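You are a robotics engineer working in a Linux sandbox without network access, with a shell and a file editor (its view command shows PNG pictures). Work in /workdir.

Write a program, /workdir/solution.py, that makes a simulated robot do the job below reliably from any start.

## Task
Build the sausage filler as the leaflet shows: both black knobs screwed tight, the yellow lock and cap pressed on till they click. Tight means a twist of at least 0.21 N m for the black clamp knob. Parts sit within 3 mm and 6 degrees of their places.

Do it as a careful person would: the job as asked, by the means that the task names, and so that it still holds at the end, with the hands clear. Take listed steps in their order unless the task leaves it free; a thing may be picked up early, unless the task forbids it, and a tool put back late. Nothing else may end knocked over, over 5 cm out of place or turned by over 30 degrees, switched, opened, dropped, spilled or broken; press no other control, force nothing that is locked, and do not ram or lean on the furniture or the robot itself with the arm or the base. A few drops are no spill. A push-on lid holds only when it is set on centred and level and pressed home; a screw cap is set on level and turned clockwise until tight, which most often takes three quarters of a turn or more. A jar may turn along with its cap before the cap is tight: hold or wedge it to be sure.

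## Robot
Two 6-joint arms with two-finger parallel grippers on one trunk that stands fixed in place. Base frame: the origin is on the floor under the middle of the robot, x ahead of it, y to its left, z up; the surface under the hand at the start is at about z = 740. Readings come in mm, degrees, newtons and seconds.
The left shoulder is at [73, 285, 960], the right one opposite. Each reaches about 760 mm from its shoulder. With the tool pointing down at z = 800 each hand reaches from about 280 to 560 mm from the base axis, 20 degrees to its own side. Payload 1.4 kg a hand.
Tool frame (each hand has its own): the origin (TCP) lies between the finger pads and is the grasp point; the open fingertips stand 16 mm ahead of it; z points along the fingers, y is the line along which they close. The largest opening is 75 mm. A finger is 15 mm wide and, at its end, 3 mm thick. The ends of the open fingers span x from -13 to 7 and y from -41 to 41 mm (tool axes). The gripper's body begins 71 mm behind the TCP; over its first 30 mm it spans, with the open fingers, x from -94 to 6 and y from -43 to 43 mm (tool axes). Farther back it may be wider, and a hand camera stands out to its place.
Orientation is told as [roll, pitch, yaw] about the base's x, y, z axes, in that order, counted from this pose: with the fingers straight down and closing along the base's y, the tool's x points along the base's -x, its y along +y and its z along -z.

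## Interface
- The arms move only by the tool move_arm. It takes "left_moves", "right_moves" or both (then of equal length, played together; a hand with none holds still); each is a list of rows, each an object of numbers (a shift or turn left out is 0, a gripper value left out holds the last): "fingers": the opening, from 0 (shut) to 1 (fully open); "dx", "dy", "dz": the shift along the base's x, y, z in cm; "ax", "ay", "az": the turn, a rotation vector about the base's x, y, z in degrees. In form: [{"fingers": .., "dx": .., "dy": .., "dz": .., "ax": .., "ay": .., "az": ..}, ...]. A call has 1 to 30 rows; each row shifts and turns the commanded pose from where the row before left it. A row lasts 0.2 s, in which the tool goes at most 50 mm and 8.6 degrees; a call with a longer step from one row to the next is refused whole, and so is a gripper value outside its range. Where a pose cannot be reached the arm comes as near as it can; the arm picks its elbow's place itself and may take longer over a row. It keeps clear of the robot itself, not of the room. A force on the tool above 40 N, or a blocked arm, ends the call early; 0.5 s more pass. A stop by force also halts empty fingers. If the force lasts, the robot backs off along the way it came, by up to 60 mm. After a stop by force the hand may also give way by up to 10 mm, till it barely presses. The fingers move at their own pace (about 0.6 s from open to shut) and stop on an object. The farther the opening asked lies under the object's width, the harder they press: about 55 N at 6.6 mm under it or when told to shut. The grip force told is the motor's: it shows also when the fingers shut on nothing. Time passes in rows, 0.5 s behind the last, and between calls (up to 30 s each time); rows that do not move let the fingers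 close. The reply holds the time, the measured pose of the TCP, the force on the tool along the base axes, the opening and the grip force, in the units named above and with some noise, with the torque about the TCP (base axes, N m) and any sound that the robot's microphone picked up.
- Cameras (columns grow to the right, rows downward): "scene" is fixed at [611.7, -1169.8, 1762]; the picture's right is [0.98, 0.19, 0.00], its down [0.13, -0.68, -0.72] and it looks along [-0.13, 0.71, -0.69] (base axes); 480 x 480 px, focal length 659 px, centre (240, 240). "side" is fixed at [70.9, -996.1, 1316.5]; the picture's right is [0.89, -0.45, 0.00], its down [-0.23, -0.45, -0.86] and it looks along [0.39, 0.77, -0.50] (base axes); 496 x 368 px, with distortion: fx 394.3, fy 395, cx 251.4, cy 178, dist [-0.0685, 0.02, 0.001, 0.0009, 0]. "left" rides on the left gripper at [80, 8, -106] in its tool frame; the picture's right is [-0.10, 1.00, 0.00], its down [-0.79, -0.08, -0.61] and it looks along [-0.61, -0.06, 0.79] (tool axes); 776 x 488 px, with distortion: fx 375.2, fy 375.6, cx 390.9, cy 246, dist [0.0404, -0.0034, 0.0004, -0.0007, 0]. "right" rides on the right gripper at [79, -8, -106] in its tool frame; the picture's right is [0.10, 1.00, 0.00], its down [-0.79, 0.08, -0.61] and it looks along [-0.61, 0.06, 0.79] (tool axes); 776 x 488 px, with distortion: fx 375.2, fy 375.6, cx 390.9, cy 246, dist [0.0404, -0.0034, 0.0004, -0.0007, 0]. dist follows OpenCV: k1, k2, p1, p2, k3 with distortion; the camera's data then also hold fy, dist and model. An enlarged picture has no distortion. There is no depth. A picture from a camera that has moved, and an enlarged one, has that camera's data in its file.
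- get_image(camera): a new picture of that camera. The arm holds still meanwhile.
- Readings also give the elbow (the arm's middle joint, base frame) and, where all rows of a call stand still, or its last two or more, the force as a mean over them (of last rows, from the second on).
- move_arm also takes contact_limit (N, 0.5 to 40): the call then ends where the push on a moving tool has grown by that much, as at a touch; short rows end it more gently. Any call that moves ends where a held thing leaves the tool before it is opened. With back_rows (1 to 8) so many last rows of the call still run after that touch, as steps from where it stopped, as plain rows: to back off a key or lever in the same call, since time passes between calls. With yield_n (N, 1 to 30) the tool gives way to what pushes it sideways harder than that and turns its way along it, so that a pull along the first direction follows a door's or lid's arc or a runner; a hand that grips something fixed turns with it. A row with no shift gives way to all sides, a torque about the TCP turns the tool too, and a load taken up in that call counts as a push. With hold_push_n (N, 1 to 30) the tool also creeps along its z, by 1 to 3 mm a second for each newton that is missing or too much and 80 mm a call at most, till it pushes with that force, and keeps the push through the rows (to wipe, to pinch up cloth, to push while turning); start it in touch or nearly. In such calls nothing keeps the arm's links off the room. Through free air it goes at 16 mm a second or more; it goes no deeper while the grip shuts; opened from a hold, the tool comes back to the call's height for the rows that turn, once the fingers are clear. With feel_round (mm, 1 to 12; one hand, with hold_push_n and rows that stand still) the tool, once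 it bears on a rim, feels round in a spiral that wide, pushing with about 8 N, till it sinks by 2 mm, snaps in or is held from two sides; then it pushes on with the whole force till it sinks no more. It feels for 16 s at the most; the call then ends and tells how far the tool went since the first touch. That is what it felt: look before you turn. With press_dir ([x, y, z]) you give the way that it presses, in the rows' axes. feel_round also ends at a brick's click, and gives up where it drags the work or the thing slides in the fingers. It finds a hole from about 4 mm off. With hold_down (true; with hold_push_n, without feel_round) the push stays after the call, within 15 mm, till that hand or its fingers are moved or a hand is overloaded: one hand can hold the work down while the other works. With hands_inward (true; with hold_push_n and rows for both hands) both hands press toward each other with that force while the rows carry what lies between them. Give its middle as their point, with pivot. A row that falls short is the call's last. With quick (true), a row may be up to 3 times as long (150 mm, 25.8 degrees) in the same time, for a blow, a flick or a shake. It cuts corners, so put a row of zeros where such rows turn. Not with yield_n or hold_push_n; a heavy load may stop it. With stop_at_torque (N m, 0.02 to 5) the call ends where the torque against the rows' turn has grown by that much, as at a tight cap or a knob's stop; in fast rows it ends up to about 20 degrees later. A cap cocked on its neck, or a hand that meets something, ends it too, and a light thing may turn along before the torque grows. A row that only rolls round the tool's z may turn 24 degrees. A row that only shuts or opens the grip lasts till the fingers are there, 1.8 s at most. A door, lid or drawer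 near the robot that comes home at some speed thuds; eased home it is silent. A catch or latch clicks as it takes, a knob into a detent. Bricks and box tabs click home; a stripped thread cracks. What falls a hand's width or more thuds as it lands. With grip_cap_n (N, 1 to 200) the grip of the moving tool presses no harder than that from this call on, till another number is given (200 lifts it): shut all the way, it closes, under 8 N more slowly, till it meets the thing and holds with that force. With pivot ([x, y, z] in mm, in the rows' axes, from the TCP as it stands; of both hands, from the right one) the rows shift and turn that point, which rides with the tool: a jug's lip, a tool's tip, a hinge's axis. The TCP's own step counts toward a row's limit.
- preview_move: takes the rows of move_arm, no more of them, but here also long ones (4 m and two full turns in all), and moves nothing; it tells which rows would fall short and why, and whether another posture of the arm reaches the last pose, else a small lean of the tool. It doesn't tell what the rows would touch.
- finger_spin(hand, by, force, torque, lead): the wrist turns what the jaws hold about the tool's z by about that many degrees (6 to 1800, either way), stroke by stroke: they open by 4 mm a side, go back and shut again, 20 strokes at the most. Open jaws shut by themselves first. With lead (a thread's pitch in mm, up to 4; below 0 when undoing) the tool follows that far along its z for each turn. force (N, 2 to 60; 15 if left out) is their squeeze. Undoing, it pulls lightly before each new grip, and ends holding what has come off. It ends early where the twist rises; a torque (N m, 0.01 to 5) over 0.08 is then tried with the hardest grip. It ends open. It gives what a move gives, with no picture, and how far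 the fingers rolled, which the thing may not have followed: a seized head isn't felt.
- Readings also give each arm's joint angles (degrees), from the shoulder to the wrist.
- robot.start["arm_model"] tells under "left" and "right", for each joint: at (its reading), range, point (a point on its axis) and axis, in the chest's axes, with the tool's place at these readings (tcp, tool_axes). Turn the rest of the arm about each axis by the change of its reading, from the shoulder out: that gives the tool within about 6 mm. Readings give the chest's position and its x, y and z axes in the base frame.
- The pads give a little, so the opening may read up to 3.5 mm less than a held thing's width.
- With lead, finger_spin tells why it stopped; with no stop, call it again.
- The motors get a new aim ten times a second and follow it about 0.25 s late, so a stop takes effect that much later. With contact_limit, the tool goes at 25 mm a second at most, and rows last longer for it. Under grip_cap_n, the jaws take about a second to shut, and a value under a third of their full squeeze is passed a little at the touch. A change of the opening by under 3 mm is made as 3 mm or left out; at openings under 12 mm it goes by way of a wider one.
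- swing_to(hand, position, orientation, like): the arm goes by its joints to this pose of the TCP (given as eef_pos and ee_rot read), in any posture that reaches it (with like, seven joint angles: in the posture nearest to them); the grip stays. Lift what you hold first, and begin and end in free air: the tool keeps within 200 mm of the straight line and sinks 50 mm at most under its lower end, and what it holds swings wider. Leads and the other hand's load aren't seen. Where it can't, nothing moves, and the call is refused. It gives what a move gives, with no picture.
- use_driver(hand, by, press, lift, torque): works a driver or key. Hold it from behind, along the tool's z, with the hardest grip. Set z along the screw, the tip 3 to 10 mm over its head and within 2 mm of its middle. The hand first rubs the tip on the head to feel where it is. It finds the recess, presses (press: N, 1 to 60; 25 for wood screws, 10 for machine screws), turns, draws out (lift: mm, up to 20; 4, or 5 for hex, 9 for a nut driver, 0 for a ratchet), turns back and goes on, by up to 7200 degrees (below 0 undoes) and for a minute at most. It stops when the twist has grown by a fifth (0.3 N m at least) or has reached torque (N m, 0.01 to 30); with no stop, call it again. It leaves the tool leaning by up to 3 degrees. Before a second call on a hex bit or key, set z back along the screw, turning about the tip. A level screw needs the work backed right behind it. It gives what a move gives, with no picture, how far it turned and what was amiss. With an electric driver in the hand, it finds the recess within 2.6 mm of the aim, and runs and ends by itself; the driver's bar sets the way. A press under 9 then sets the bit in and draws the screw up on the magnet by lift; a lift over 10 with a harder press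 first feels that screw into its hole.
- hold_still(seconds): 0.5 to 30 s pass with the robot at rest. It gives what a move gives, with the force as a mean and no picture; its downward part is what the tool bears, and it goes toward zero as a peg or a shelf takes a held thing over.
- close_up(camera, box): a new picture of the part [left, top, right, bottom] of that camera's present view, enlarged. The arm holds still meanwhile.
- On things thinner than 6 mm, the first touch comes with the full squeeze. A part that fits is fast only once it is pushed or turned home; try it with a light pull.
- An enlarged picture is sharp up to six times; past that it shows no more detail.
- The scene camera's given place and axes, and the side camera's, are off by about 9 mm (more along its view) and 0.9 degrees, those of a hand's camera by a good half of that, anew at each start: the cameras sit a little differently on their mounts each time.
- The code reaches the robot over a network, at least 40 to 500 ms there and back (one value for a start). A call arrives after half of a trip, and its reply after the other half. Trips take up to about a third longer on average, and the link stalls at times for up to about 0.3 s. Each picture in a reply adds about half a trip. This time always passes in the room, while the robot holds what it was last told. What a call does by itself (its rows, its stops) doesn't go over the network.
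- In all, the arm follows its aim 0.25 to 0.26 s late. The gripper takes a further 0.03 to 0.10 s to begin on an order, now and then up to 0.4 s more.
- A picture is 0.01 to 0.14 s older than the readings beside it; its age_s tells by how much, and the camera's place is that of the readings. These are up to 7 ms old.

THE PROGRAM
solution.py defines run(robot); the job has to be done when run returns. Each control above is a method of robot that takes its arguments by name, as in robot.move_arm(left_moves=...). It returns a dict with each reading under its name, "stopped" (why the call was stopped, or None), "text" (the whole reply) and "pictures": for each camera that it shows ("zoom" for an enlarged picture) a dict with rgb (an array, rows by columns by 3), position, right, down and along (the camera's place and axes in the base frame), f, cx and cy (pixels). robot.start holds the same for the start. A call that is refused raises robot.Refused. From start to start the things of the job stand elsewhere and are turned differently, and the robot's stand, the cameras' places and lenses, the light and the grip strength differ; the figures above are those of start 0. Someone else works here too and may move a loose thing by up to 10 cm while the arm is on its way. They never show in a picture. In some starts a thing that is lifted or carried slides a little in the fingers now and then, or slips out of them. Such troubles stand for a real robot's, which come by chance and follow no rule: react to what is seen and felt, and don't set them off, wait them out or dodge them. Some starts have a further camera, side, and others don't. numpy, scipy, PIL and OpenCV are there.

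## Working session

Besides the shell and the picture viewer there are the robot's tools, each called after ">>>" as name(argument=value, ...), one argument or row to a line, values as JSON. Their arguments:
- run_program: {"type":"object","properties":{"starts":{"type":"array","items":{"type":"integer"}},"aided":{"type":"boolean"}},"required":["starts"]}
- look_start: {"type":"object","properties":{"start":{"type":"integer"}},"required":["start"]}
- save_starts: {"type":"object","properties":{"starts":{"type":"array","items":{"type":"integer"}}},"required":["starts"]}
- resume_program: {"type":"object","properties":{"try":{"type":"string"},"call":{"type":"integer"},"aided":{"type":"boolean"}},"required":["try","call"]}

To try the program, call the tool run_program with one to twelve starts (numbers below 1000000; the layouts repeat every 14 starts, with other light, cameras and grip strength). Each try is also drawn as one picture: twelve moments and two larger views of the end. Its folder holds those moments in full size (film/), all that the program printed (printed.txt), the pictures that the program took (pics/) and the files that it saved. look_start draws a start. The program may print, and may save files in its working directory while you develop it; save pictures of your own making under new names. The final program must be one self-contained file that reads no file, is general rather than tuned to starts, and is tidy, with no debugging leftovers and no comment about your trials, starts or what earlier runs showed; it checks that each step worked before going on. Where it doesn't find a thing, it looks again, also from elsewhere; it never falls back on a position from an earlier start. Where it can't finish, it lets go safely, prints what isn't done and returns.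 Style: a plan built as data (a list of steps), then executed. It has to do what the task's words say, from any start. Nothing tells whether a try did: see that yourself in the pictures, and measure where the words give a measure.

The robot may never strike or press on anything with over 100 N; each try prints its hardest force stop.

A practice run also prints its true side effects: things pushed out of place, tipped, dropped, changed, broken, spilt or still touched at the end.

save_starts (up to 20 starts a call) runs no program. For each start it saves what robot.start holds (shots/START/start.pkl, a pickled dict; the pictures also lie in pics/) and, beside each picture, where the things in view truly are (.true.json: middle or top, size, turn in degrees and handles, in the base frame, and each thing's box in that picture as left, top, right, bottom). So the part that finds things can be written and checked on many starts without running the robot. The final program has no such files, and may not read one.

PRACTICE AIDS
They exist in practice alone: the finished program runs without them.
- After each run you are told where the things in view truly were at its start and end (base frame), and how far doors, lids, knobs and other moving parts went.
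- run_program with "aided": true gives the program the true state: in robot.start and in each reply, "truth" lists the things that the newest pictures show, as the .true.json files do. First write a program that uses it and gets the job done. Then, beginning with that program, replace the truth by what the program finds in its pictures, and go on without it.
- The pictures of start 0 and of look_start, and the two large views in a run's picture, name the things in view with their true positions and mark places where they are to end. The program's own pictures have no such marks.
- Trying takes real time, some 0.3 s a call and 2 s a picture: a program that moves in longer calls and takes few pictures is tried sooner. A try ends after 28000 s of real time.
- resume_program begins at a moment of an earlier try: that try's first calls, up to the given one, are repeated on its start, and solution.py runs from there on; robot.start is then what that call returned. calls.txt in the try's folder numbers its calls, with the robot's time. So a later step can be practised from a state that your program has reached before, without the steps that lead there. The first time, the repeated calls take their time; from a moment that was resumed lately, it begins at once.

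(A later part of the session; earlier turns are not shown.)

View /tmp/m.png

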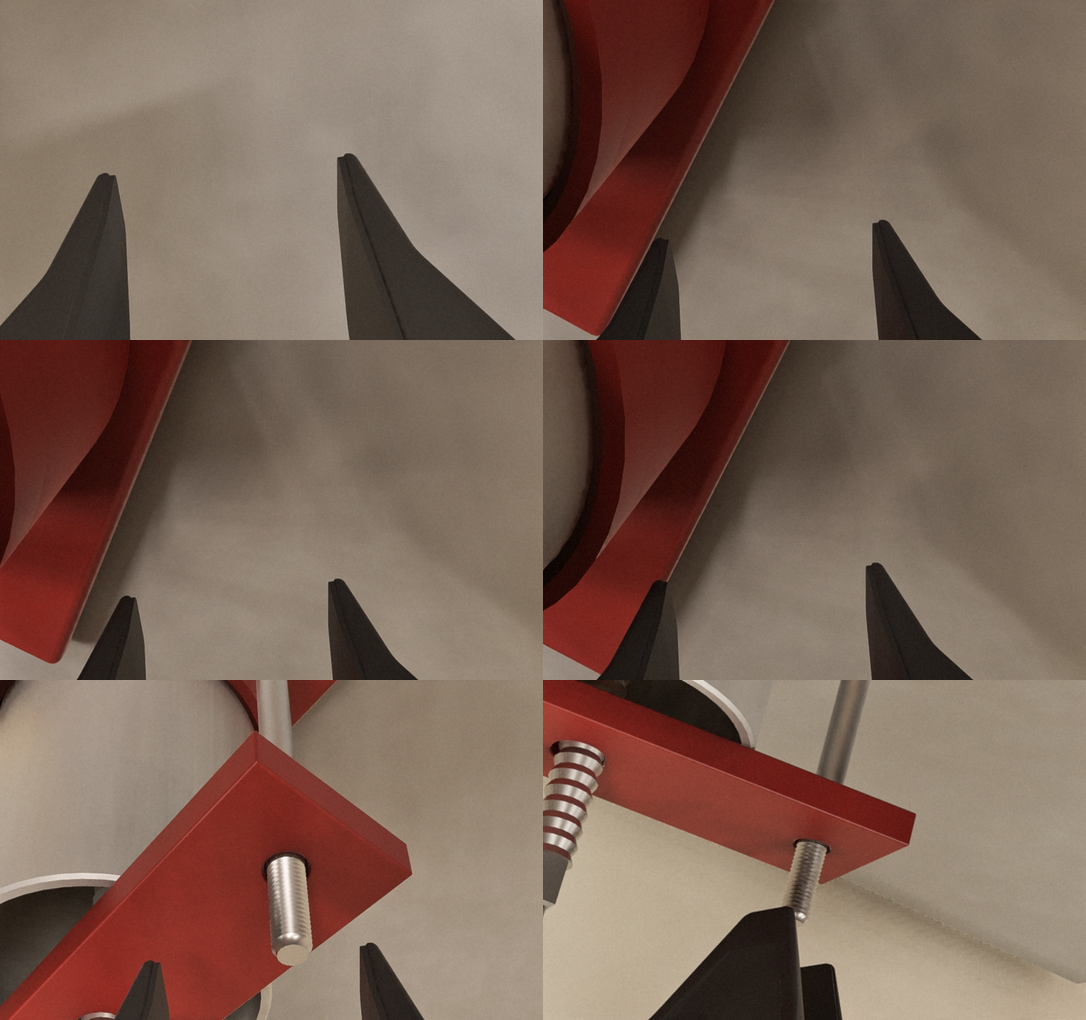

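```bash
cd /workdir; cat src/d_vision.py
```

```text
# ---------------------------------------------------------------- pictures and model fitting

def camera_pose(picture):
    axes = np.array([picture["right"], picture["down"], picture["along"]], float).T
    u, _, vt = np.linalg.svd(axes)
    return pose(u @ vt, picture["position"])


class View:
    """One picture without distortion, and the camera that took it."""

    def __init__(self, picture, camera):
        self.camera = camera
        self.focal = np.array([picture["f"], picture.get("fy", picture["f"])], float)
        self.centre = np.array([picture["cx"], picture["cy"]], float) - 0.5
        rgb = np.ascontiguousarray(picture["rgb"], np.uint8)
        self.size = np.array(rgb.shape[1::-1])
        self.clear = np.ones(rgb.shape[:2], bool)
        if picture.get("dist") is not None:
            maps = cv2.initUndistortRectifyMap(self.lens, np.array(picture["dist"], float), None, self.lens,
                                               rgb.shape[1::-1], cv2.CV_32FC1)
            rgb = cv2.remap(rgb, *maps, cv2.INTER_LINEAR, borderMode=cv2.BORDER_REPLICATE)
            self.clear = cv2.remap(self.clear.astype(np.uint8), *maps, cv2.INTER_NEAREST) > 0
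        self.tone = cv2.GaussianBlur(np.log(rgb.astype(np.float32) + 25), (0, 0), 0.8)
        few = self.tone[::8, ::8].reshape(-1, 3)
        plain = (np.ptp(few, axis=1) < 0.4) & (few.mean(1) > 4.55)
        self.grey = np.median(few[plain], 0) if plain.sum() > 50 else np.full(3, 5.0, np.float32)

    @property
    def lens(self):
        return np.array([[self.focal[0], 0, self.centre[0]], [0, self.focal[1], self.centre[1]], [0, 0, 1]])

    def screen(self, bodies):
        """Marks the pixels that these bodies, the camera's own hand, take up."""
        pixels = np.stack(np.meshgrid(*(np.arange(1.5, n, 4) for n in self.size)), -1)
        far = self.eye + 400 * self.rays(pixels.reshape(-1, 2))
        hidden = np.any([body.hides(self.eye, far) for body in bodies], 0).reshape(pixels.shape[:2])
        hidden = cv2.dilate(hidden.astype(np.uint8), np.ones((3, 3)))
        self.clear &= cv2.resize(hidden, self.clear.shape[::-1], interpolation=cv2.INTER_NEAREST) == 0

    @property
    def eye(self):
        return self.camera.at[:3, 3]

    def project(self, points):
        """Pixels and depths of points."""
        local = carry(inverse(self.camera.at), points)
        depth = np.maximum(local[..., 2], 1e-3)
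        return local[..., :2] / depth[..., None] * self.focal + self.centre, depth

    def rays(self, pixels):
        flat = (np.asarray(pixels, float) - self.centre) / self.focal
        return np.concatenate([flat, np.ones_like(flat[..., :1])], -1) @ self.camera.at[:3, :3].T

    def covers(self, pixels, border=3):
        inside = ((pixels >= border) & (pixels <= self.size - 1 - border)).all(-1)
        cells = np.where(inside[..., None], pixels, 0).astype(int)
        return inside & self.clear[cells[..., 1], cells[..., 0]]

    def sees(self, points, bodies=()):
        pixels, depth = self.project(points)
        seen = self.covers(pixels) & (depth > 20)
        for body in bodies:
            if seen.any() and self.looks_past(body, points[seen]):
                seen[seen] = ~body.hides(self.eye, points[seen])
        return seen

    def looks_past(self, body, points):
        rays, offset = points - self.eye, body.middle - self.eye
        t = np.clip(rays @ offset / (rays ** 2).sum(1), 0, 1)
        return (np.linalg.norm(t[:, None] * rays - offset, axis=1) < body.shape.reach).any()


def sample(image, pixels):
    pixels = pixels.astype(np.float32)
    return cv2.remap(image, pixels[..., 0], pixels[..., 1], cv2.INTER_LINEAR, borderMode=cv2.BORDER_REPLICATE)


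class Trace:
    """The edges of one body that one view shows, and the picture's edges near them."""

    def __init__(self, view, body, bodies):
        self.view, self.body = view, body
        contours = body.shape.contours(carry(inverse(body.at), view.eye))
        self.total = len(contours)
        self.contours = contours[view.sees(carry(body.at, contours[:, :3]), bodies)]

    def project(self):
        """Points in space, their pixels and depths, and the edges' normals in the picture."""
        points = carry(self.body.at, self.contours[:, :3])
        pixels, depth = self.view.project(points)
        along = self.view.project(points + 0.1 * self.contours[:, 3:6] @ self.body.at[:3, :3].T)[0] - pixels
        along /= np.linalg.norm(along, axis=1, keepdims=True) + 1e-9
        return points, pixels, depth, np.c_[-along[:, 1], along[:, 0]]

    def search(self, reach):
        """Finds the strongest few edges within reach (mm) across each point."""
        _, pixels, depth, normals = self.project()
        self.scale = self.view.focal[0] / depth
        span = int(np.clip(reach * np.median(self.scale), 2, 60)) + 2
        strip = pixels[:, None] + np.arange(-span, span + 1)[None, :, None] * normals[:, None]
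        beside = normals[:, None, ::-1] * (1.5, -1.5)
        tone = sum(sample(self.view.tone, strip + k * beside) for k in (-1, 0, 1)) / 3
        slope = np.linalg.norm(tone[:, 2:] - tone[:, :-2], axis=2) / 2
        slope *= self.view.covers(strip[:, 1:-1], 2)
        before, here, after = slope[:, :-2], slope[:, 1:-1], slope[:, 2:]
        peaks = np.where((here > before) & (here >= after) & (here > 0.012), here, 0)
        best = np.argsort(-peaks, axis=1)[:, :4]
        before, here, after, self.strength = (np.take_along_axis(a, best, 1) for a in (before, here, after, peaks))
        offset = best - span + 2 + 0.5 * (after - before) / np.maximum(2 * here - before - after, 1e-6)
        self.found = pixels[:, None] + offset[..., None] * normals[:, None]

    def misfit(self, width):
        """For each point: its miss (mm), the miss's rate with a shift of the point, and its weight."""
        points, pixels, depth, normals = self.project()
        miss = ((self.found - pixels[:, None]) * normals[:, None]).sum(2) / self.scale[:, None]
        width = np.maximum(width, 0.8 / self.scale)[:, None]
        merit = np.minimum(self.strength, 0.15) ** 0.7 * np.exp(-0.5 * (miss / width) ** 2)
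        best = merit.argmax(1)[:, None]
        miss, strength = (np.take_along_axis(a, best, 1)[:, 0] for a in (miss, self.strength))
        weight = np.minimum(strength / 0.04, 1) * np.maximum(1 - (miss / (2.5 * width[:, 0])) ** 2, 0) ** 2
        flat = (pixels - self.view.centre) / self.view.focal
        rate = np.c_[normals, -(normals * flat).sum(1)] @ self.view.camera.at[:3, :3].T
        return points, miss, rate, weight


def fit(views, bodies, others=(), reaches=(3, 1.5, 0.7)):
    """Moves the bodies and cameras that have slack till the bodies' edges lie on the pictures'.

    Gives for each body the share of its edges in view that were found, and how many those are.
    """
    free = [b for b in dict.fromkeys([*bodies, *(v.camera for v in views)]) if b.slack is not None]
    starts = [b.at for b in free]
    stiffness = np.concatenate([1 / np.array(b.slack, float) ** 2 for b in free] or [np.zeros(0)])
    traces = []
    for reach in reaches:
        traces = [Trace(view, body, (*bodies, *others)) for view in views for body in bodies]
        traces = [trace for trace in traces if len(trace.contours) > 3]
        for trace in traces:
            trace.search(reach)
        for width in (0.6 * reach, 0.4 * reach, 0.3 * reach) if free else ():
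            lhs = np.diag(stiffness)
            rhs = stiffness * np.concatenate([between(b.at, start) for b, start in zip(free, starts)])
            for trace in traces:
                points, miss, rate, weight = trace.misfit(width)
                rows = np.zeros((len(miss), 6 * len(free)))
                for mover, sign in ((trace.body, 1), (trace.view.camera, -1)):
                    if mover in free:
                        k = 6 * free.index(mover)
                        rows[:, k:k + 6] = sign * np.c_[rate, np.radians(np.cross(points - mover.at[:3, 3], rate))]
                weight *= 30 / (30 + len(miss)) / ((0.4 * width) ** 2 + (0.7 / trace.scale) ** 2 + 0.15 ** 2)
                lhs += rows.T @ (weight[:, None] * rows)
                rhs += rows.T @ (weight * miss)
            for body, step in zip(free, np.linalg.solve(lhs, rhs).reshape(-1, 6)):
                body.at = nudged(body.at, step)
    support = []
    for body in bodies:
        found = [trace.misfit(0.3)[3] for trace in traces if trace.body is body]
        say = sum(len(some) / (len(some) + 60) for some in found)
        support.append((sum(some.sum() / (len(some) + 60) for some in found) / max(say, 1e-6), sum(map(len, found))))
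    return support


def slide(view, body, others, reach, step=None):
    """The shifts across the line of sight that best lay the body's edges on the picture's, best first."""
    trace = Trace(view, body, (body, *others))
    if len(trace.contours) < 8:
        return [np.zeros(3)]
    _, pixels, depth, normals = trace.project()
    scale = view.focal[0] / np.median(depth)
    step = step or max(reach / 16, 1 / scale)
    soft = cv2.GaussianBlur(view.tone, (0, 0), max(0.5 * step * scale, 0.5))
    slopes = np.dstack([cv2.Sobel(soft, -1, 1, 0), cv2.Sobel(soft, -1, 0, 1)]) * np.float32(step * scale / 8)
    ticks = np.arange(-int(reach / step), int(reach / step) + 1) * step
    grid = np.stack(np.meshgrid(ticks, ticks), -1)
    every = slice(None, None, len(pixels) // 200 + 1)
    spots = pixels[every] + grid.reshape(-1, 1, 2) * scale
    normals = normals[every].astype(np.float32)
    across, down = sample(slopes[..., :3], spots), sample(slopes[..., 3:], spots)
    right = np.linalg.norm(across * normals[:, :1] + down * normals[:, 1:], axis=2)
    wrong = np.linalg.norm(down * normals[:, :1] - across * normals[:, 1:], axis=2)
    score = (np.sqrt(np.clip(right - wrong, 0, 0.25)) * view.covers(spots)).mean(1).reshape(grid.shape[:2])
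    score = score.astype(np.float32)
    peaks = np.argwhere(score == cv2.dilate(score, np.ones((3, 3))))
    peaks = sorted(peaks.tolist(), key=lambda at: -score[at[0], at[1]])[:4]
    return [view.camera.at[:3, :2] @ grid[row, column] for row, column in peaks]



def hue_mask(view, hue):
    """Which pixels have that colour, with the table's grey taken as neutral."""
    red, green, blue = cv2.split(np.log((np.exp(view.tone) - 17) / (np.exp(view.grey) - 17)))
    warm, mellow = red - green, green - blue
    tint = np.maximum(np.abs(warm), np.abs(mellow))
    tests = {"red": lambda: (warm > 0.75) & (warm > 3 * mellow),
             "blue": lambda: warm + mellow < -0.4,
             "yellow": lambda: mellow - 1.2 * warm > 0.32,
             "wood": lambda: (mellow > 0.18) & (warm > 0.25 * mellow) & (warm < 0.9 * mellow),
             "black": lambda: (tint < 0.25) & (green < -0.65),
             "white": lambda: (tint < 0.2) & (green > -0.6),
             "grey": lambda: (tint < 0.15) & (green > -0.9)}
    return view.clear & tests[hue]()


def from_above(view, image, level, corner, size, step):
    """A picture laid flat on a level: columns run along x, rows along y."""
    ground = np.array([[step, 0, corner[0]], [0, step, corner[1]], [0, 0, level], [0, 0, 1]], float)
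    return cv2.warpPerspective(image, view.lens @ inverse(view.camera.at)[:3] @ ground, tuple(size),
                               flags=cv2.INTER_LINEAR | cv2.WARP_INVERSE_MAP)


def scan(view, shape, mask, stances, spot, reach, step):
    """Slides a shape, in each of its stances, over the table round a spot. Gives (score, pose) of the best fits."""
    level = np.median(carry(stances[0], shape.contours(np.array([0, 0, 1e3]))[:, :3])[:, 2])
    half, rim = int(reach / step), int(1.5 * shape.reach / step) + 4
    ground = (level, np.subtract(spot, (half + rim) * step), (2 * (half + rim) + 1,) * 2, step)
    mask = from_above(view, mask, *ground)
    if mask.sum() * step ** 2 < 60:
        return []
    tone = cv2.GaussianBlur(from_above(view, view.tone, *ground), (0, 0), 0.6)
    across, down = cv2.Sobel(tone, -1, 1, 0) / 8, cv2.Sobel(tone, -1, 0, 1) / 8
    field = np.dstack([(across ** 2 - down ** 2).sum(2), 2 * (across * down).sum(2)])
    inside = cv2.erode(from_above(view, view.clear.astype(np.uint8), *ground), np.ones((5, 5)))
    field *= (cv2.dilate(mask, np.ones((3, 3))) * inside / (np.linalg.norm(field, axis=2) + 0.03 ** 2))[..., None]
    field = cv2.GaussianBlur(field, (0, 0), 0.7)
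    found = []
    for stance in stances:
        at = shift(*spot) @ stance
        eye = carry(inverse(at), view.eye)
        contours = shape.contours(eye)
        contours = contours[~shape.hides(eye, contours[:, :3])]
        points = carry(at, np.stack([contours[:, :3], contours[:, :3] + 0.1 * contours[:, 3:6]]))
        flat = view.eye + (points - view.eye) * ((level - view.eye[2]) / (points[..., 2:] - view.eye[2]))
        angle = 2 * np.arctan2(*(flat[1] - flat[0]).T[1::-1])
        cells = np.rint((flat[0, :, :2] - spot) / step).astype(int) + rim
        keep = ((cells >= 0) & (cells <= 2 * rim)).all(1)
        stencil = np.zeros((2 * rim + 1, 2 * rim + 1, 2), np.float32)
        np.add.at(stencil, (cells[keep, 1], cells[keep, 0]), -np.c_[np.cos(angle), np.sin(angle)][keep])
        score = cv2.matchTemplate(field, stencil, cv2.TM_CCORR) / max(keep.sum(), 20)
        for row, column in np.argwhere((score == cv2.dilate(score, np.ones((9, 9)))) & (score > 0.12)):
            found.append((float(score[row, column]), shift((column - half) * step, (row - half) * step) @ at))
    return sorted(found, key=lambda item: -item[0])
```

```bash
cd /workdir; cat src/c_parts.py | sed -n 95,300p; cat src/j_survey.py | sed -n 50,120p
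```

```text
             uprights(4.46, 4.46, 154, 167.9, 8 if whole else 20)]
    walls = [(0, 0, 169, 178, 3.45, 3.45)]
    if whole:
        solids += [Tube(41.2, 0, 14.9), Tube(13.8, 15, 24.9)]
        edges += [circle(41.35, 15), circle(41.35, 1.3), circle(14, 25, count=30)]
        walls.append((0, 0, 27, 150, 5.95, 5.95))
    return Shape(solids, edges, walls)


def bridge_shape():
    edges = [rectangle(88, 21.9, 0), rectangle(88, 21.9, 9.6), uprights(88, 21.9, 0, 9.6), circle(7.64, 9.6)]
    return Shape([slab(87.9, 21.8, 0, 9.5)], edges + [circle(4.67, 9.6, (x, 0)) for x in (-ROD_X, ROD_X)])


def wheel_shape():
    solids = [Tube(44.3, 0, 12, 35.5), Tube(42.3, 12, 13.9, 35.5), slab(10.7, 10.7, 0, 13.7),
              slab(35.5, 3.3, 2, 7.2), slab(3.3, 35.5, 2, 7.2)]
    edges = [circle(r, z, count=48) for r, z in ((44.4, 2), (44.4, 11.9), (42.4, 14), (35.4, 14), (35.4, 0.3))]
    edges += [rectangle(10.8, 10.8, 13.8), rectangle(4.92, 4.92, 13.8)]
    for angle, y in itertools.product((0, 90, 180, 270), (-3.4, 3.4)):
        edges.append(line(*carry(turn("z", angle), [(10.8, y, 7.3), (35.4, y, 7.3)])))
    return Shape(solids, edges)


def cap_shape():
    edges = [circle(9, 0), circle(9, 15), circle(3.5, 0, facing=-UP)]
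    return Shape([Tube(8.9, 0, 15), Tube(4, 15, 16.8)], edges, [(0, 0, 0, 15, 9, 9)])


def cap_ends():
    """The cap with all the faint edges that tell its ends apart."""
    solids = [Tube(8.9, 1.2, 15, 4), Tube(8.9, 0, 1.2, 5.1), Tube(7.4, 15, 16), Tube(6.2, 16, 16.9)]
    hoops = (9, 0), (9, 15), (6.3, 17), (5, 0), (3.9, 1.1)
    return Shape(solids, [circle(*hoop) for hoop in hoops], [(0, 0, 0, 15, 9, 9), (0, 0, 15, 17, 9, 6.3)])


BASE, ROUGH_BASE, SPINDLE_END, FINGER = base_shape(), base_shape(True), piston_shape(False), finger_shape()
SEAL_BOARD = Shape([slab(50, 50, 0, 8)], [rectangle(50, 50, 8)])
BRIDGE_REST = Shape([slab(75, 28, 0, 8)] + [Block((x - 3, -28, 8), (x + 3, 28, 15.8)) for x in (-48, 48)])
LEAFLET = Shape([Block((0, -210, 0), (195, 210, 265), [(-2, 0, 1, 0)])])
BLADE = Shape([Block((-60, -0.6, -11), (7.2, 9, 16.8), [(0, 1, 0.172, 6.5), (-1, 0, 0.92, 20.2)]),
               Block((-96, -0.6, -75), (7.2, 27, -11), [(0, 1, 0.41, 3.9), (-1, 0, 0.92, 20.2)])])
PALM = Shape([Block((-96, -46, -130), (9, 46, -62))])
HOUSING = Shape([Block((-99, -49, -108), (12, 49, -66)), Block((-84, -40, -225), (-4, 40, -108)),
                 Block((-4, -16, -130), (66, 16, -96)), Block((64, -22, -124), (96, 22, -90), [(0.8, 0, 0.6, 13)])])
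STAND = Shape([Block((120, -465, 828), (163, 465, 897))])
PAD = np.array([(6.2, -60), (6.2, 16), (-4.8, 16), (-74.7, -60)])


# ---------------------------------------------------------------- ways to hold them

@dataclass
class Grip:
    """The tool's pose on a part, and the fingers' gap on it and on the way to it.

    A rough grip only moves a part about. A grip that comes in askew turns the part square as the fingers shut.
    """
    tool: np.ndarray
    width: float
    opening: float
    cost: float = 0.0
    rough: bool = False
    skew: np.ndarray = None

    @property
    def approach(self):
        return self.tool if self.skew is None else self.skew @ self.tool


def pinch(point, heading, tilt, depth):
    """The tool's pose with the point in the middle of the pads and the fingertips that far below it."""
    corners = carry(hand_at((0, 0, 0), 0, tilt), np.c_[PAD[:, 0], np.zeros(4), PAD[:, 1]])
    low = int(corners[:, 2].argmin())
    level = corners[low, 2] + depth
    sides = [np.interp(level, side[:, 2], side[:, 0]) for side in (corners[low::-1], corners[low:])]
    return shift(*point) @ turn("z", heading) @ hand_at((-np.mean(sides), 0, -level), 0, tilt)


TILTS = (-24, -12, 0, 10, 18, 26, 34, 41, 47, 53)


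def pinches(points, headings, depth, width, opening, cost=0.0, rough=False, frame=np.eye(4), tilts=TILTS):
    return [Grip(frame @ pinch(point, heading, tilt, depth), width, opening, cost + (abs(tilt - 8) / 35) ** 2, rough)
            for point, heading, tilt in itertools.product(points, headings, tilts)]


def leaning(grips, angle):
    """Rough grips that lean to either side about the lower fingertip, for parts that lie close to something tall."""
    found = []
    for grip, side in itertools.product(grips, (1, -1)):
        tip = grip.tool @ shift(0, side * (grip.width / 2 + 4), 16)
        tool = tip @ turn("x", side * angle) @ inverse(tip) @ grip.tool
        depth = (inverse(grip.tool) @ tool)[2, 3]
        found.append(Grip(grip.tool @ shift(z=depth), grip.width, grip.width + 12, grip.cost + 3, True,
                          tool @ shift(z=-depth) @ inverse(grip.tool)))
    return found


def disc_grips(height, depth, width, opening, lean):
    """Grips across a small round part, and rough ones from all other sides for turning it back after a fall."""
    grips, middle = pinches([(0, 0, height)], (0,), depth, width, opening), (0, 0, min(height, 8.5))
    turning = [Grip(hand_at(middle, 0, tilt) @ shift(0.5, 0, -10.5), width, opening, 4, True) for tilt in range(60, 325, 8)]
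    return grips + leaning(grips[1:3], lean) + turning


def nozzle_grips():
    """Grips on the tube that keep clear of the flange and the table, and rough ones on the flange's edges."""
    grips, lying, flange = [], turn("x", -90) @ turn("z", -90), slab(17.8, 18, 0, 4.8)
    for along, roll in itertools.product((19, 27, 36, 46), (0, -15, 15, -30, 30)):
        cost = abs(along - 24) / 30 + abs(roll) / 25
        grips += pinches([(along, 0, 0)], (0, 180), 10.5, 20, 38, cost, frame=turn("z", roll) @ lying)
    rim = np.vstack([np.linspace(a, b, 30) for a, b in zip(PAD, PAD[1:])])
    shut, wide = (np.vstack([np.insert(rim, 1, y, axis=1) for y in (-half, half)]) for half in (12, 22))
    grips = [grip for grip in grips if flange.distance(carry(grip.tool, shut)).min() > 2.5
             and carry(NOZZLE_LYING @ grip.tool, wide)[:, 2].min() > -2.5]
    return grips + pinches([(2.4, 0, 4)], (0, 180), 10, 35.6, 52, 2, True, lying, TILTS + (60,))


def lock_grips():
    lying, tilts = turn("x", -90), (-31, -26, 28, 36, 42, 47, 53)
    ends = pinches([(0, -13, 0)], (90, -90), 5.6, 40, 56, frame=lying, tilts=tilts)
    rough = (pinches([(0, -10, 0)], (90, -90), 5.6, 40, 56, 0.2, True, lying)
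             + pinches([(0, -6.5, 0)], (0, 180), 5.6, 27, 44, 0.5, True, lying))
    return ends + rough + leaning([grip for k, grip in enumerate(rough) if k % len(TILTS) < 3], 9)


def piston_grips():
    """Grips on the spindle, and rough ones for a toppled piston: those square to the spindle stand it up again."""
    square = [Grip(hand_at((0, 0, height), 0, tilt) @ shift(3, 0, -5), 13, 40, 4 + height / 100, True)
              for height, tilt in itertools.product((104, 126), (86, 94, 102))]
    lying = pinches(carry(PISTON_FALLEN, [(0, 0, 80), (0, 0, 115)]), (0, 180), 10, 13, 40, 9, True, inverse(PISTON_FALLEN))
    return pinches([(0, 0, 128)], range(0, 90, 15), 14, 13, 56, tilts=TILTS[3:] + (62, 70, 78)) + square + lying


def bridge_grips():
    grips = pinches([(x, 0, 5) for x in (0, -15, 15)], (0,), 6.5, 44, 62)
    return grips + [replace(grip, opening=75, cost=grip.cost + abs(skew) / 12, skew=turn("z", skew))
                    for grip in grips[:len(TILTS)] for skew in (-34, -25, -14, 14, 25, 34)]


def spins(count):
    return np.array([turn("z", angle) for angle in np.arange(count) * 360 / count])


@dataclass(eq=False)
class Kind:
    """A kind of part: how it looks, how it lies on the table, which turns leave it the same, how to hold it.

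    It may be perched on a rest at some height, or have fallen over by one of some angles, with its ends much alike.
    """
    name: str
    shape: Shape
    hue: str
    lying: np.ndarray
    yaws: np.ndarray
    symmetry: np.ndarray
    grips: list
    weight: float
    count: int = 1
    perch: float = 0.0
    falls: tuple = ()
    ends: Shape = None

    @property
    def centre(self):
        return self.shape.skin.mean(0)

    @property
    def small(self):
        return self.shape.reach < 30

    def tipped(self, angle):
        """Its pose on the floor when it is tipped by that angle."""
        at = turn("y", angle) @ shift(z=-self.centre[2])
        return shift(z=-carry(at, self.shape.skin)[:, 2].min()) @ at


ROUND, FLAT = spins(24), np.eye(4)
NOZZLE = Kind("nozzle", nozzle_shape(), "white", NOZZLE_LYING, spins(30), spins(1), nozzle_grips(), 0.3)
LOCK = Kind("yellow lock", lock_shape(), "yellow", shift(0, 6.5, 6.45) @ turn("x", 90), spins(24), spins(2),
            lock_grips(), 0.1)
RING = Kind("blue ring", seal_shape(), "blue", FLAT, spins(1), ROUND,
            pinches([(0, 36.5, 2), (0, -36.5, 2)], (0,), 4.2, 18, 32), 0.2, perch=14)
BARREL = Kind("barrel", barrel_shape(), "white", FLAT, spins(1), ROUND,
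              pinches([(0, 43.5, 101), (0, -43.5, 101)], (0,), 10, 3, 24, tilts=TILTS + (61,)), 2.0, falls=(90,))
PISTON = Kind("piston", piston_shape(), "white", FLAT, spins(1), spins(4), piston_grips(), 2.0, falls=(lean(PISTON_FALLEN),))
BRIDGE = Kind("red bridge", bridge_shape(), "red", FLAT, spins(48)[:24], spins(2), bridge_grips(), 1.0,
              perch=16)
WASHER = Kind("washer", washer_shape(), "white", FLAT, spins(1), ROUND, disc_grips(2.2, 2.2, 24, 38, 4.5), 0.0, 2,
              falls=(90, 68, 45, 21))
KNOB = Kind("black knob", knob_shape(), "black", FLAT, spins(1), ROUND, disc_grips(10.5, 7.5, 30, 46, 16), 0.2, 2,
            falls=(90, 180), ends=knob_ends())
WHEEL = Kind("hand wheel", wheel_shape(), "black", FLAT, spins(24)[:6], spins(4),
             pinches([(0, 0, 11.3)], (0,), 3.6, 21.6, 36)
             + [Grip(turn("z", 45) @ grip.tool, 9, 24, grip.cost + 1.5)
                for grip in pinches([(0, 40, 8), (0, -40, 8)], (0,), 6, 9, 24)], 0.6)
CAP = Kind("yellow cap", cap_shape(), "yellow", FLAT, spins(1), ROUND, disc_grips(9, 6.5, 18, 34, 16), 0.0,
           falls=(90, 180), ends=cap_ends())
KINDS = (BRIDGE, RING, WHEEL, BARREL, PISTON, LOCK, KNOB, CAP, NOZZLE, WASHER)
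def sweep(rig, offset=0.0, height=990.0):
    """Pictures of the whole table, each with its arm and that arm's readings."""
    shots = []
    for swing, radius, tilt, twist in SURVEY:
        rig.swing({arm: arm.posture(swing + offset, radius, tilt + (height - 990) / 4.5, twist, height) for arm in rig.arms})
        pictures = [rig.picture(arm) for arm in rig.arms]
        shots += [(arm, arm.sensed, picture) for arm, picture in zip(rig.arms, pictures)]
    rig.swing({arm: rest_posture(arm) for arm in rig.arms})
    return shots


def view_of(shot):
    arm, sensed, picture = shot
    then = copy.copy(arm)
    then.sensed, then.opening = sensed, 0.0
    return then.view(picture)


def levelled(at):
    return shift(*at[:2, 3], TABLE) @ turn("z", bearing(at[:, 0]))


def spot_base(shots, work=None):
    """The base's pose: that of the large red patch that has its shape most plainly."""
    patches = []
    for k, shot in enumerate(shots):
        view = view_of(shot)
        _, _, stats, middles = cv2.connectedComponentsWithStats(hue_mask(view, "red").astype(np.uint8))
        for area, ray in zip(stats[1:, cv2.CC_STAT_AREA], view.rays(middles[1:])):
            depth = (TABLE + 35 - view.eye[2]) / min(ray[2], -1e-6)
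            if depth < 700 and area * (depth / view.focal[0]) ** 2 > 5000:
                patches.append((area * depth, k, (view.eye + depth * ray)[:2]))
    best = (0.6, None)
    for _, k, spot in sorted(patches, key=lambda patch: -patch[0])[:8]:
        if best[0] < 0.8:
            view = view_of(shots[k])
            support, camera = sight_base(view, spot, work)
            if support > best[0]:
                best = (support, levelled(view.camera.at @ inverse(camera)))
    if best[1] is None:
        raise Setback("the base is not to be seen")
    return best[1]


def calibrate_on_base(rig, spot):
    """Looks at the base from many postures to learn the arms' errors. Gives the base's pose."""
    middle, sightings = np.r_[spot, TABLE + 50], []
    for arm in rig.arms:
        choices, used, good = vantages(arm, middle, (280, 600), (-45, 25)), [arm.joints], 0
        for _ in range(8):
            novelty = np.min([np.linalg.norm((choices - q) * (1, 1, 0.5, 1, 1.5, 0.7), axis=1) for q in used], 0)
            goal = next((choices[k] for k in np.argsort(-novelty) if stays_high(arm, choices[k])), None)
            if goal is None or good == 4:
                break
            used.append(goal)
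            rig.swing({arm: goal})
            support, camera = sight_base(rig.look(arm, around(middle, 85)), spot)
            if support > 0.74:
                sightings.append((arm, arm.sensed, camera))
                good += 1
        if good < 2:
            raise Setback(f"the {arm.name} hand's camera cannot make out the base")
        rig.swing({arm: arm.posture(0, 280, 8, 0, 1020)})
        rig.swing({arm: rest_posture(arm)})
    return calibrate(rig.arms, sightings)
```

```bash
cd /workdir; cat src/i_rig.py; sed -n 1,50p src/j_survey.py; sed -n 95,175p src/e_arm.py; cat dev/pick.py
```

```text
# ---------------------------------------------------------------- the robot's controls

class Rig:
    """The robot with both arms, driven by joint paths."""

    def __init__(self, robot):
        self.robot = robot
        self.arms = [Arm(name, robot.start) for name in ("left", "right")]
        self.clicked = False

    def other(self, arm):
        return self.arms[arm is self.arms[0]]

    def call(self, control, moving, **arguments):
        """Runs a control and takes in its readings. Tells whether it ran to its end."""
        reply = getattr(self.robot, control)(**arguments)
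        ended = not reply["stopped"] and not re.search("commanded pose is now|out of reach", reply["text"])
        for arm in self.arms:
            arm.read(reply, arm in moving and not ended)
        self.clicked |= bool(re.search("heard:.*(click|snap)", reply["text"]))
        for arm in moving:
            if arm.held and "left the tool" in reply["text"]:
                raise Setback(f"the {arm.held.kind.name} has slipped from the fingers")
        return ended

    def regain(self, arm):
        """Sets the arm's aim anew: it drifts near the joints' limits, and after a stop it is known only roughly."""
        told = chain(arm.side, arm.aim)[0] @ FINGERS_DOWN
        with contextlib.suppress(self.robot.Refused):
            arm.astray = not self.call("swing_to", [arm], hand=arm.name, position=told[:3, 3].tolist(),
                                       orientation=Rotation.from_matrix(told[:3, :3]).as_euler("xyz", degrees=True).tolist(),
                                       like=np.insert(arm.aim, 2, 0).tolist())

    def send(self, aims, rest=0, **options):
        """Leads arms through their aims together and lets them rest for some rows."""
        rows = {arm: arm.rows(path) for arm, path in aims.items()}
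        count = max(map(len, rows.values())) + rest
        for arm, path in aims.items():
            rows[arm] += [{}] * (count - len(rows[arm]))
            arm.aim = path[-1]
        return all(self.call("move_arm", aims, **{arm.name + "_moves": rows[arm][k:k + 30] for arm in aims}, **options)
                   for k in range(0, count, 30))

    def follow(self, paths, pace=35.0, rest=3, free=True, force=(0, 0, 0), **options):
        """Leads arms along joint paths; free tells that they touch nothing."""
        spread = paced([arm.side for arm in paths], list(paths.values()), pace)
        ended = self.send({arm: arm.aims(path, force) for arm, path in zip(paths, spread)}, rest, **options)
        for arm in paths:
            if free and not arm.astray:
                arm.learn()
        return ended

    def swing(self, goals, rest=3):
        """Leads arms together straight to these joint angles."""
        return self.follow({arm: np.linspace(arm.joints, goal, 40) for arm, goal in goals.items()}, rest=rest)

    def fingers(self, arm, gap, **options):
        row = {"fingers": float(np.clip(gap / WIDEST, 0, 1))}
        return self.call("move_arm", [arm], **{arm.name + "_moves": [row]}, **options)

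    def picture(self, arm, points=None):
        """A picture of the hand's camera, enlarged as far as it still holds these points."""
        zoom = 1.0
        if points is not None:
            local = carry(inverse(arm.tool @ arm.mount), points)
            focal, centre, size = arm.lens
            pixels = (local[:, :2] / np.maximum(local[:, 2:], 20) * focal + centre).clip(0, size)
            zoom = min(5.0, (size / (np.ptp(pixels, axis=0) + 30)).min())
        if zoom < 1.25:
            picture = self.robot.get_image(camera=arm.name)["pictures"][arm.name]
        else:
            half = size / zoom / 2
            middle = ((pixels.min(0) + pixels.max(0)) / 2).clip(half, size - half)
            picture = self.robot.close_up(camera=arm.name, box=np.r_[middle - half, middle + half].tolist())["pictures"]["zoom"]
        arm.locate(camera_pose(picture) @ inverse(arm.told_mount))
        return picture

    def look(self, arm, points=None):
        picture = self.picture(arm, points)
        return arm.view(picture)


# ---------------------------------------------------------------- the first look round

SURVEY = ((35, 220, 0, -45), (35, 400, 7, 45), (10, 440, 12, 45), (0, 330, 4, 0), (-10, 440, 12, -45),
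          (-35, 400, 7, -45), (-35, 220, 0, 45))
SWEEP_OFFSETS = itertools.cycle((9, -9, 2, 6, -5))
CLEAR_HEIGHT = 972.0


def around(point, size):
    return np.asarray(point) + size * np.array(list(itertools.product((-1, 1), repeat=3)))


def vantages(arm, point, distances, tilts, count=2500, aims=((0, -0.3), (0, -0.3))):
    """Postures from which the hand's camera has the point in view, somewhere between two aims in its picture."""
    turned = (turns(2, CHANCE.uniform(-110, 110, count)) @ turns(1, -CHANCE.uniform(*tilts, count))
              @ FINGERS_DOWN[:3, :3] @ turns(0, CHANCE.uniform(-25, 25, count)))
    rays = np.c_[CHANCE.uniform(*aims, (count, 2)), np.ones(count)]
    rays *= CHANCE.uniform(*distances, (count, 1)) / np.linalg.norm(rays, axis=1, keepdims=True)
    tools = np.tile(np.eye(4), (count, 1, 1))
    tools[:, :3, :3] = turned
    tools[:, :3, 3] = point - (turned @ carry(arm.mount, rays)[..., None])[..., 0]
    joints = arm.solve(tools)
    return joints[(headroom(joints) > 10) & (tools[:, 0, 3] > 240) & (tools[:, 1, 3] * arm.side > -150)]


def stays_high(arm, goal):
    tools = arm.tools(np.linspace(arm.joints, goal, 9))
    lowest = (tools[:, 2:3, :3] @ hand_skin(arm.opening)[::5].T + tools[:, 2:3, 3:]).min((1, 2))
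    return lowest[-1] > CLEAR_HEIGHT and lowest.min() > min(CLEAR_HEIGHT - 15, lowest[0] - 1)


def rest_posture(arm):
    return arm.posture(45 * arm.side, 230, 6, -30 * arm.side, 1030)


def measure_cameras(rig):
    """Finds where each camera sits on its hand, and shuts the fingers out of its way."""
    pictures = {arm: [] for arm in rig.arms}
    for posture in ((0, 230, -3, 0), (10, 300, 2, 0), SURVEY[0]):
        rig.swing({arm: arm.posture(*posture) for arm in rig.arms})
        for arm in rig.arms:
            pictures[arm].append(rig.picture(arm))
    for arm in rig.arms:
        fit_mount(arm, pictures[arm])
        rig.fingers(arm, 0)


def sweep(rig, offset=0.0, height=990.0):
        self.lag, self.doubt = USUAL_LAG.copy(), np.tile(np.diag([0.15, 0.025, 0.025, 0.15]) ** 2, (6, 1, 1))
        self.held = self.grip = self.aim = self.push = None
        self.read(start, True)
        picture = start["pictures"][name]
        self.mount = self.seen_mount = self.told_mount = inverse(chain(self.side, self.reading)[0]) @ camera_pose(picture)
        self.lens = picture["f"], np.array([picture["cx"], picture["cy"]]), np.array(picture["rgb"].shape[1::-1], float)

    def read(self, reply, reset):
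        rotation = Rotation.from_euler("xyz", reply[self.name + "_ee_rot"], degrees=True).as_matrix()
        self.reading = np.delete(np.array(reply[self.name + "_joint angles"], float), 2)
        self.opening = float(reply[self.name + "_gripper_width"])
        self.force = np.array(reply[self.name + "_force"], float)
        self.torque = np.array(reply[self.name + "_ft_torque"], float)
        self.locate(pose(rotation, reply[self.name + "_eef_pos"]) @ FINGERS_DOWN, reset)

    def locate(self, told_tool, reset=False):
        reading = solve(self.side, told_tool)
        if np.isfinite(reading).all():
            self.reading = reading
        if reset:
            self.aim, self.push, self.astray = self.reading.copy(), np.zeros(6), True
        self.sensed = self.reading + BACKLASH * np.clip((self.reading - self.aim + self.push) / (0.8 * PLAY), -1, 1)
        if self.held is not None:
            self.held.at = self.tool @ self.grip

    def hold(self, part, at):
        """Takes the part to be in the fingers at that pose, turned about a round part's axis as before."""
        if part.kind.symmetry is ROUND:
            at = at @ turn("z", bearing((inverse(at) @ part.at)[:, 0]))
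        self.held, self.grip, part.at = part, inverse(self.tool) @ at, at

    @property
    def joints(self):
        return self.sensed + self.offsets

    @property
    def tool(self):
        return self.tools(self.joints)

    def tools(self, joints):
        return self.root @ chain(self.side, joints)[0]

    def solve(self, tools):
        return solve(self.side, inverse(self.root) @ tools)

    def reach(self, tools):
        """The joint angles for poses that the tool has to take."""
        joints = self.solve(tools)
        if headroom(joints).min() < -1.5:
            raise Setback(f"the {self.name} hand cannot reach there")
        return joints

    def posture(self, swing, radius, tilt, twist=0.0, height=990.0):
        """The joints for a hand in the arm's own plane, turned about its axis by the twist."""
        spot = self.shoulder * (1, 1, 0) + carry(turn("z", swing), (radius, 0, height))
        return solve(self.side, hand_at(spot, swing, tilt) @ turn("z", -twist))

    def hand(self):
        """The fingers and the palm as bodies."""
        tool, gap = self.tool, shift(0, self.opening / 2)
        return [Body(BLADE, tool @ gap), Body(BLADE, tool @ OTHER_FINGER @ gap), Body(PALM, tool)]

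    def view(self, picture):
        view = View(picture, Body(None, self.tool @ self.mount))
        view.screen(self.hand())
        return view

    def rates(self, joints, point):
        """How a point given in the tool's axes moves with each joint, in mm a degree."""
        moved = self.tools(joints[..., None, :] + NUDGES)
        places = moved[..., :3, :3] @ point + moved[..., :3, 3]
        return (places[..., 1:, :] - places[..., :1, :]) / 0.01

    def give(self, joints, force, point=(0, 0, 0)):
        """How far the aim must lie beyond the joints for the tool to push with that force."""
        torques = (self.rates(joints, np.array(point, float)) @ np.asarray(force, float)[..., None])[..., 0]
        return torques * np.degrees(1) ** 2 / 1000 / STIFFNESS

    def aims(self, path, force=(0, 0, 0)):
        """The aims that draw the joints along a path in spite of their friction, their load and a force to exert."""
        pushes = self.give(path, force, (0, 0, 0) if self.held is None else self.grip[:3, 3])
import pickle as _pk
def _named():
    g=globals(); d={k:v for k,v in g.items() if isinstance(v,(Kind,Shape)) or (isinstance(v,type) and v.__name__==k and k in('Arm','Scene','Part','Body','Boards','Move','Grip','Group','View','Shape','Step'))}
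    d.update({'shape '+k:v.shape for k,v in list(d.items()) if isinstance(v,Kind)}); return d
def dump(obj,path):
    ids={id(v):k for k,v in _named().items()}
    class P(_pk.Pickler):
        def persistent_id(self,o): return ids.get(id(o))
    with open(path,'wb') as f: P(f).dump(obj)
def undump(path):
    d=_named()
    class U(_pk.Unpickler):
        def persistent_load(self,k): return d[k]
    with open(path,'rb') as f: return U(f).load()
```

>>> save_starts(
  starts=[82,83,84,85,86,87,88,89,90,91,92,93],
)

```text
shots/82: start.pkl, pics/000_scene.true.json, pics/000_right.true.json, pics/000_left.true.json, pics/000_side.true.json
shots/83: start.pkl, pics/000_scene.true.json, pics/000_right.true.json, pics/000_left.true.json, pics/000_side.true.json
shots/84: start.pkl, pics/000_scene.true.json, pics/000_right.true.json, pics/000_left.true.json, pics/000_side.true.json
shots/85: start.pkl, pics/000_scene.true.json, pics/000_right.true.json, pics/000_left.true.json, pics/000_side.true.json
shots/86: start.pkl, pics/000_scene.true.json, pics/000_right.true.json, pics/000_left.true.json, pics/000_side.true.json
shots/87: start.pkl, pics/000_scene.true.json, pics/000_right.true.json, pics/000_left.true.json, pics/000_side.true.json
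shots/88: start.pkl, pics/000_scene.true.json, pics/000_right.true.json, pics/000_left.true.json, pics/000_side.true.json
shots/89: start.pkl, pics/000_scene.true.json, pics/000_right.true.json, pics/000_left.true.json, pics/000_side.true.json
shots/90: start.pkl, pics/000_scene.true.json, pics/000_right.true.json, pics/000_left.true.json, pics/000_side.true.json
shots/91: start.pkl, pics/000_scene.true.json, pics/000_right.true.json, pics/000_left.true.json, pics/000_side.true.json
shots/92: start.pkl, pics/000_scene.true.json, pics/000_right.true.json, pics/000_left.true.json, pics/000_side.true.json
shots/93: start.pkl, pics/000_scene.true.json, pics/000_right.true.json, pics/000_left.true.json, pics/000_side.true.json
```

```bash
cd /workdir; cat dev/mock.py; sed -n 1,94p src/c_parts.py | grep -n "PISTON_FALLEN\|def washer_shape" -A4 | head -40; ls runs | awk -F_ '{print $1}' | uniq -c | tail -14; df -h /workdir | tail -1
```

```text
# kinematic mock: python3 dev/mock.py [-v] layout[:seed] ...   (seed>0 scatters some parts)
exec(open('dev/off.py').read()); exec(open('dev/pick.py').read()); exec(open('dev/top.py').read())
import traceback
ATTEMPTS=2; V='-v' in sys.argv
class R: 
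    class Refused(Exception): pass
class MockRig(Rig):
    def __init__(s,arms): s.arms,s.robot,s.clicked,s.rows,s.width=arms,R,False,0,0
    def put(s,arm,q):
        arm.sensed=arm.reading=q-arm.offsets; arm.aim=arm.sensed.copy(); arm.force=np.zeros(3); arm.torque=np.array([0,0,.5])
        if arm.held: arm.held.at=arm.tool@arm.grip
    def follow(s,paths,pace=35.,rest=3,free=True,force=(0,0,0),**o):
        for arm,p in paths.items():
            assert np.isfinite(p).all(),'nan path'
            s.rows+=len(paced([arm.side],[p],pace)[0])+rest+3; s.put(arm,p[-1])
        if norm(force)>14: s.clicked=True
        if 'stop_at_torque' in o: s.strokes=getattr(s,'strokes',0)+1; return s.strokes%3>0
        return True
    def regain(s,arm): arm.astray=False
    def send(s,aims,rest=0,**o): return True
    def fingers(s,arm,gap,**o):
        s.rows+=6; arm.opening=gap if s.width is None else s.width; s.width=None; return True
    def look(s,*a): return None
class Mock(Builder):
    def __init__(s,arms,scene): s.rig=MockRig(arms); s.arms,s.scene,s.watcher,s.move,s.out=arms,scene,None,None,[]; s.rig.width=None; s.troubles=(Setback,)
    def survey(s,step): pass
    def look_round(s): pass
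    def sight(s,arm,part,*a):
        if part.kind.small and part.kind.falls:
            l=lean(part.at); to=0 if l<50 else 90 if l<135 else 180
            if abs(l-to)>5:
                yaw=bearing(part.at[:,2]); part.stance=part.at=shift(*part.middle[:2],TABLE)@turn('z',yaw+NOISE.normal(0,10))@part.kind.tipped(to); s.note('>%d'%to)
        return True
    def sight_held(s,*a): return True
    def sight_square(s,*a): pass
    def sight_work(s,*a): return True
    def compare(s,*a,**k): return True
    def left_at_work(s,*a): return None
    def inspect(s,arm,part,guesses): part.at=guesses[-1]; return True
    def overlook(s,arm):
        s.scene.move_base(s.scene.base.at@nudged(np.eye(4),NOISE.normal(0,(5,5,0,0,0,4)))); s.note('@(%.0f,%.0f|%.0f)'%(*s.scene.base.at[:2,3],bearing(s.scene.base.at[:,0])))
        s.rig.put(arm,rest_posture(arm))
    def note(s,t):
        s.out.append(t)
        if V: print('   ',t,'cpu %.1f'%time.process_time(),flush=True)
    def take(s,part,move):
        f=s.rig.fingers; g=move.grip
        def fingers(arm,gap,**o):
            if gap==0 or (g.opening<g.width and gap==g.width+12): s.rig.width=g.width-1.5
            return f(arm,gap,**o)
        s.spread(move.arm,g.opening); s.rig.fingers=fingers
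        try: return Builder.take(s,part,move)
        finally: del s.rig.fingers
    def lay_down(s,move,hold): s.note('park %s(%s %.1f)'%(move.arm.held.kind.name.split()[-1],move.arm.name[0],move.cost)); Builder.lay_down(s,move,hold)
    def insert(s,arm,step,seat):
        m=s.move; s.note('%s %s%.0f>%.0f c%.1f'%(step.kind.name.split()[-1],arm.name[0],180-lean(m.source@m.grip.tool),180-lean(m.goal@m.grip.tool),m.cost)); r=Builder.insert(s,arm,step,seat)
        if not s.watcher: s.note('NOWATCH')
        return r
    def pull(s,arm,tools,draw):
        s.note('pull %s %.0f'%(arm.name[0],norm((tools[-2]-tools[1])[:3,3]))); s.spread(arm,34); s.rig.width=7; Builder.pull(s,arm,tools,draw)
    def come_over(s,arm,*a):
        r=Builder.come_over(s,arm,*a); return r
    def tighten(s,step):
        f=s.rig.fingers; knob=s.scene.part_on(step.seat)
        arm,tools=plan_strokes(s.arms,s.scene.base.at@knob.place,s.scene.obstacles(knob)); s.note('turn %s%d'%(arm.name[0],5*len(tools))); s.spread(arm,46)
        for a in s.arms:
            if a is not arm: s.spread(a,0)
        def fingers(arm,gap,**o):
            if gap==0: s.rig.width=28.5
            return f(arm,gap,**o)
        s.rig.fingers=fingers
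        try: Builder.tighten(s,step)
        finally: del s.rig.fingers
_print=print
def print(*a,**k):
    if a and str(a[0]).startswith('Setback'):
        B.note('!!'+str(a[0])[8:].upper())
        if V: traceback.print_exc(limit=-3)
    else: _print(*a,**k)
def scatter_parts(S,rng):
    # a new layout in the same room: the base and the loose parts anywhere on the table within reach
    def fits(b,others,lim):
        r=min(norm(b.middle[:2]-(60,300*s)) for s in (1,-1))
        return r<lim and b.middle[0]>200 and on_map(S.room,b.skin).min()>12 and all(not (footprint(b,14)&footprint(o,0)).any() for o in others)
    done=[p for p in S.parts if p.kind.perch]
    for b in [S.base]+[p for p in S.parts if not p.kind.perch]:
        at=b.at.copy()
        for k in range(3000):
            d=shift(*(at[:2,3]+rng.normal(0,60+k/10,2)))@turn('z',rng.uniform(0,360)); b.at=d@shift(*-at[:2,3])@at
            if fits(b,done,640 if b is S.base else 690) and (b is not S.base or b.middle[0]>370): break
        done.append(b)
for arg in [a for a in sys.argv[1:] if a[0]!='-']:
    st,seed=map(int,(arg+':0').split(':')[:2]); CHANCE=np.random.default_rng(abs(seed)); NOISE=np.random.default_rng(abs(seed)+1)
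    arms,S=undump(f'dev/scene{st}.pkl'); t0=time.process_time(); costs=[(g,g.cost) for k in KINDS for g in k.grips]
    for p in S.parts:
        p.place=p.seat=None; p.stance=on_rest(p.kind)[0]; p.shape=p.kind.shape; p.lay(p.at)
    if st==5: S.lying(WASHER)[1].at[:2,3]=(640,-335)
    S.wood=S.boards.away<0 if st<14 else S.wood; S.map_boards(arms)
    if seed>0: scatter_parts(S,NOISE)
    S.planned=None
    if os.environ.get('FALL'):
        for p in S.parts:
            if p.kind.small and p.kind.falls or p.kind is PISTON and os.environ['FALL']=='2':
                p.stance=p.at=shift(*p.middle[:2],TABLE)@turn('z',NOISE.uniform(0,360))@p.kind.tipped(NOISE.choice(p.kind.falls[:1 if p.kind is WASHER else 2]))
    B=Mock(arms,S); ims=[topview(S,scale=.5,title=arg)]
    for a in arms: a.held=None; a.astray=False; a.opening=0; a.lag=USUAL_LAG.copy(); B.rig.put(a,rest_posture(a))
    ok=True
    if os.environ.get('BASE'):
        x,y,w=eval(os.environ['BASE']); S.move_base(shift(x,y,TABLE)@turn('z',w)); B.place_base=lambda step: None
    for k,step in enumerate(PLAN):
        if not B.do(step): ok=False; break
        if step.action=='place_base': ims.append(topview(S,scale=.5))
    if not ok: dump((arms,S,k),f'/tmp/fail_{st}_{seed}.pkl')
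    ims.append(topview(S,scale=.5)); sheet(ims,1,f'/tmp/mock_{st}_{seed}.png')
    out=[t for i,t in enumerate(B.out) if i==0 or t!=B.out[i-1]]
    if '-q' in sys.argv: out=[t for t in out if t.startswith(('!!','NOW','@'))]+['%d parks'%sum(t.startswith('park') for t in out)]
    print(arg,'OK' if ok else 'FAIL %s'%step,'cpu %.0f sim %.0f:'%(time.process_time()-t0,B.rig.rows*.2),', '.join(out),flush=True)
    for g,c in costs: g.cost=c
10:NOZZLE_LYING, PISTON_FALLEN = shift(0, 42, 18.1) @ turn("x", 96.6), turn("y", 103.1)
11-
12-
13-def mirrored(side, low, high):
14-    xs = sorted((side * low[0], side * high[0]))
--
66:def washer_shape():
67-    return Shape([Tube(11.9, 0, 3.9, 4.55)], [circle(r, z) for r in (12, 4.45) for z in (0, 3.9)])
68-
69-
70-def knob_shape():
      1 037
      1 038
      1 039
      7 040
      8 041
     10 043
      1 044
      1 045
     12 046
      4 047
     12 048
     12 049
      6 050
     12 051
/dev/vda        252G   17G   65G  20% /
```

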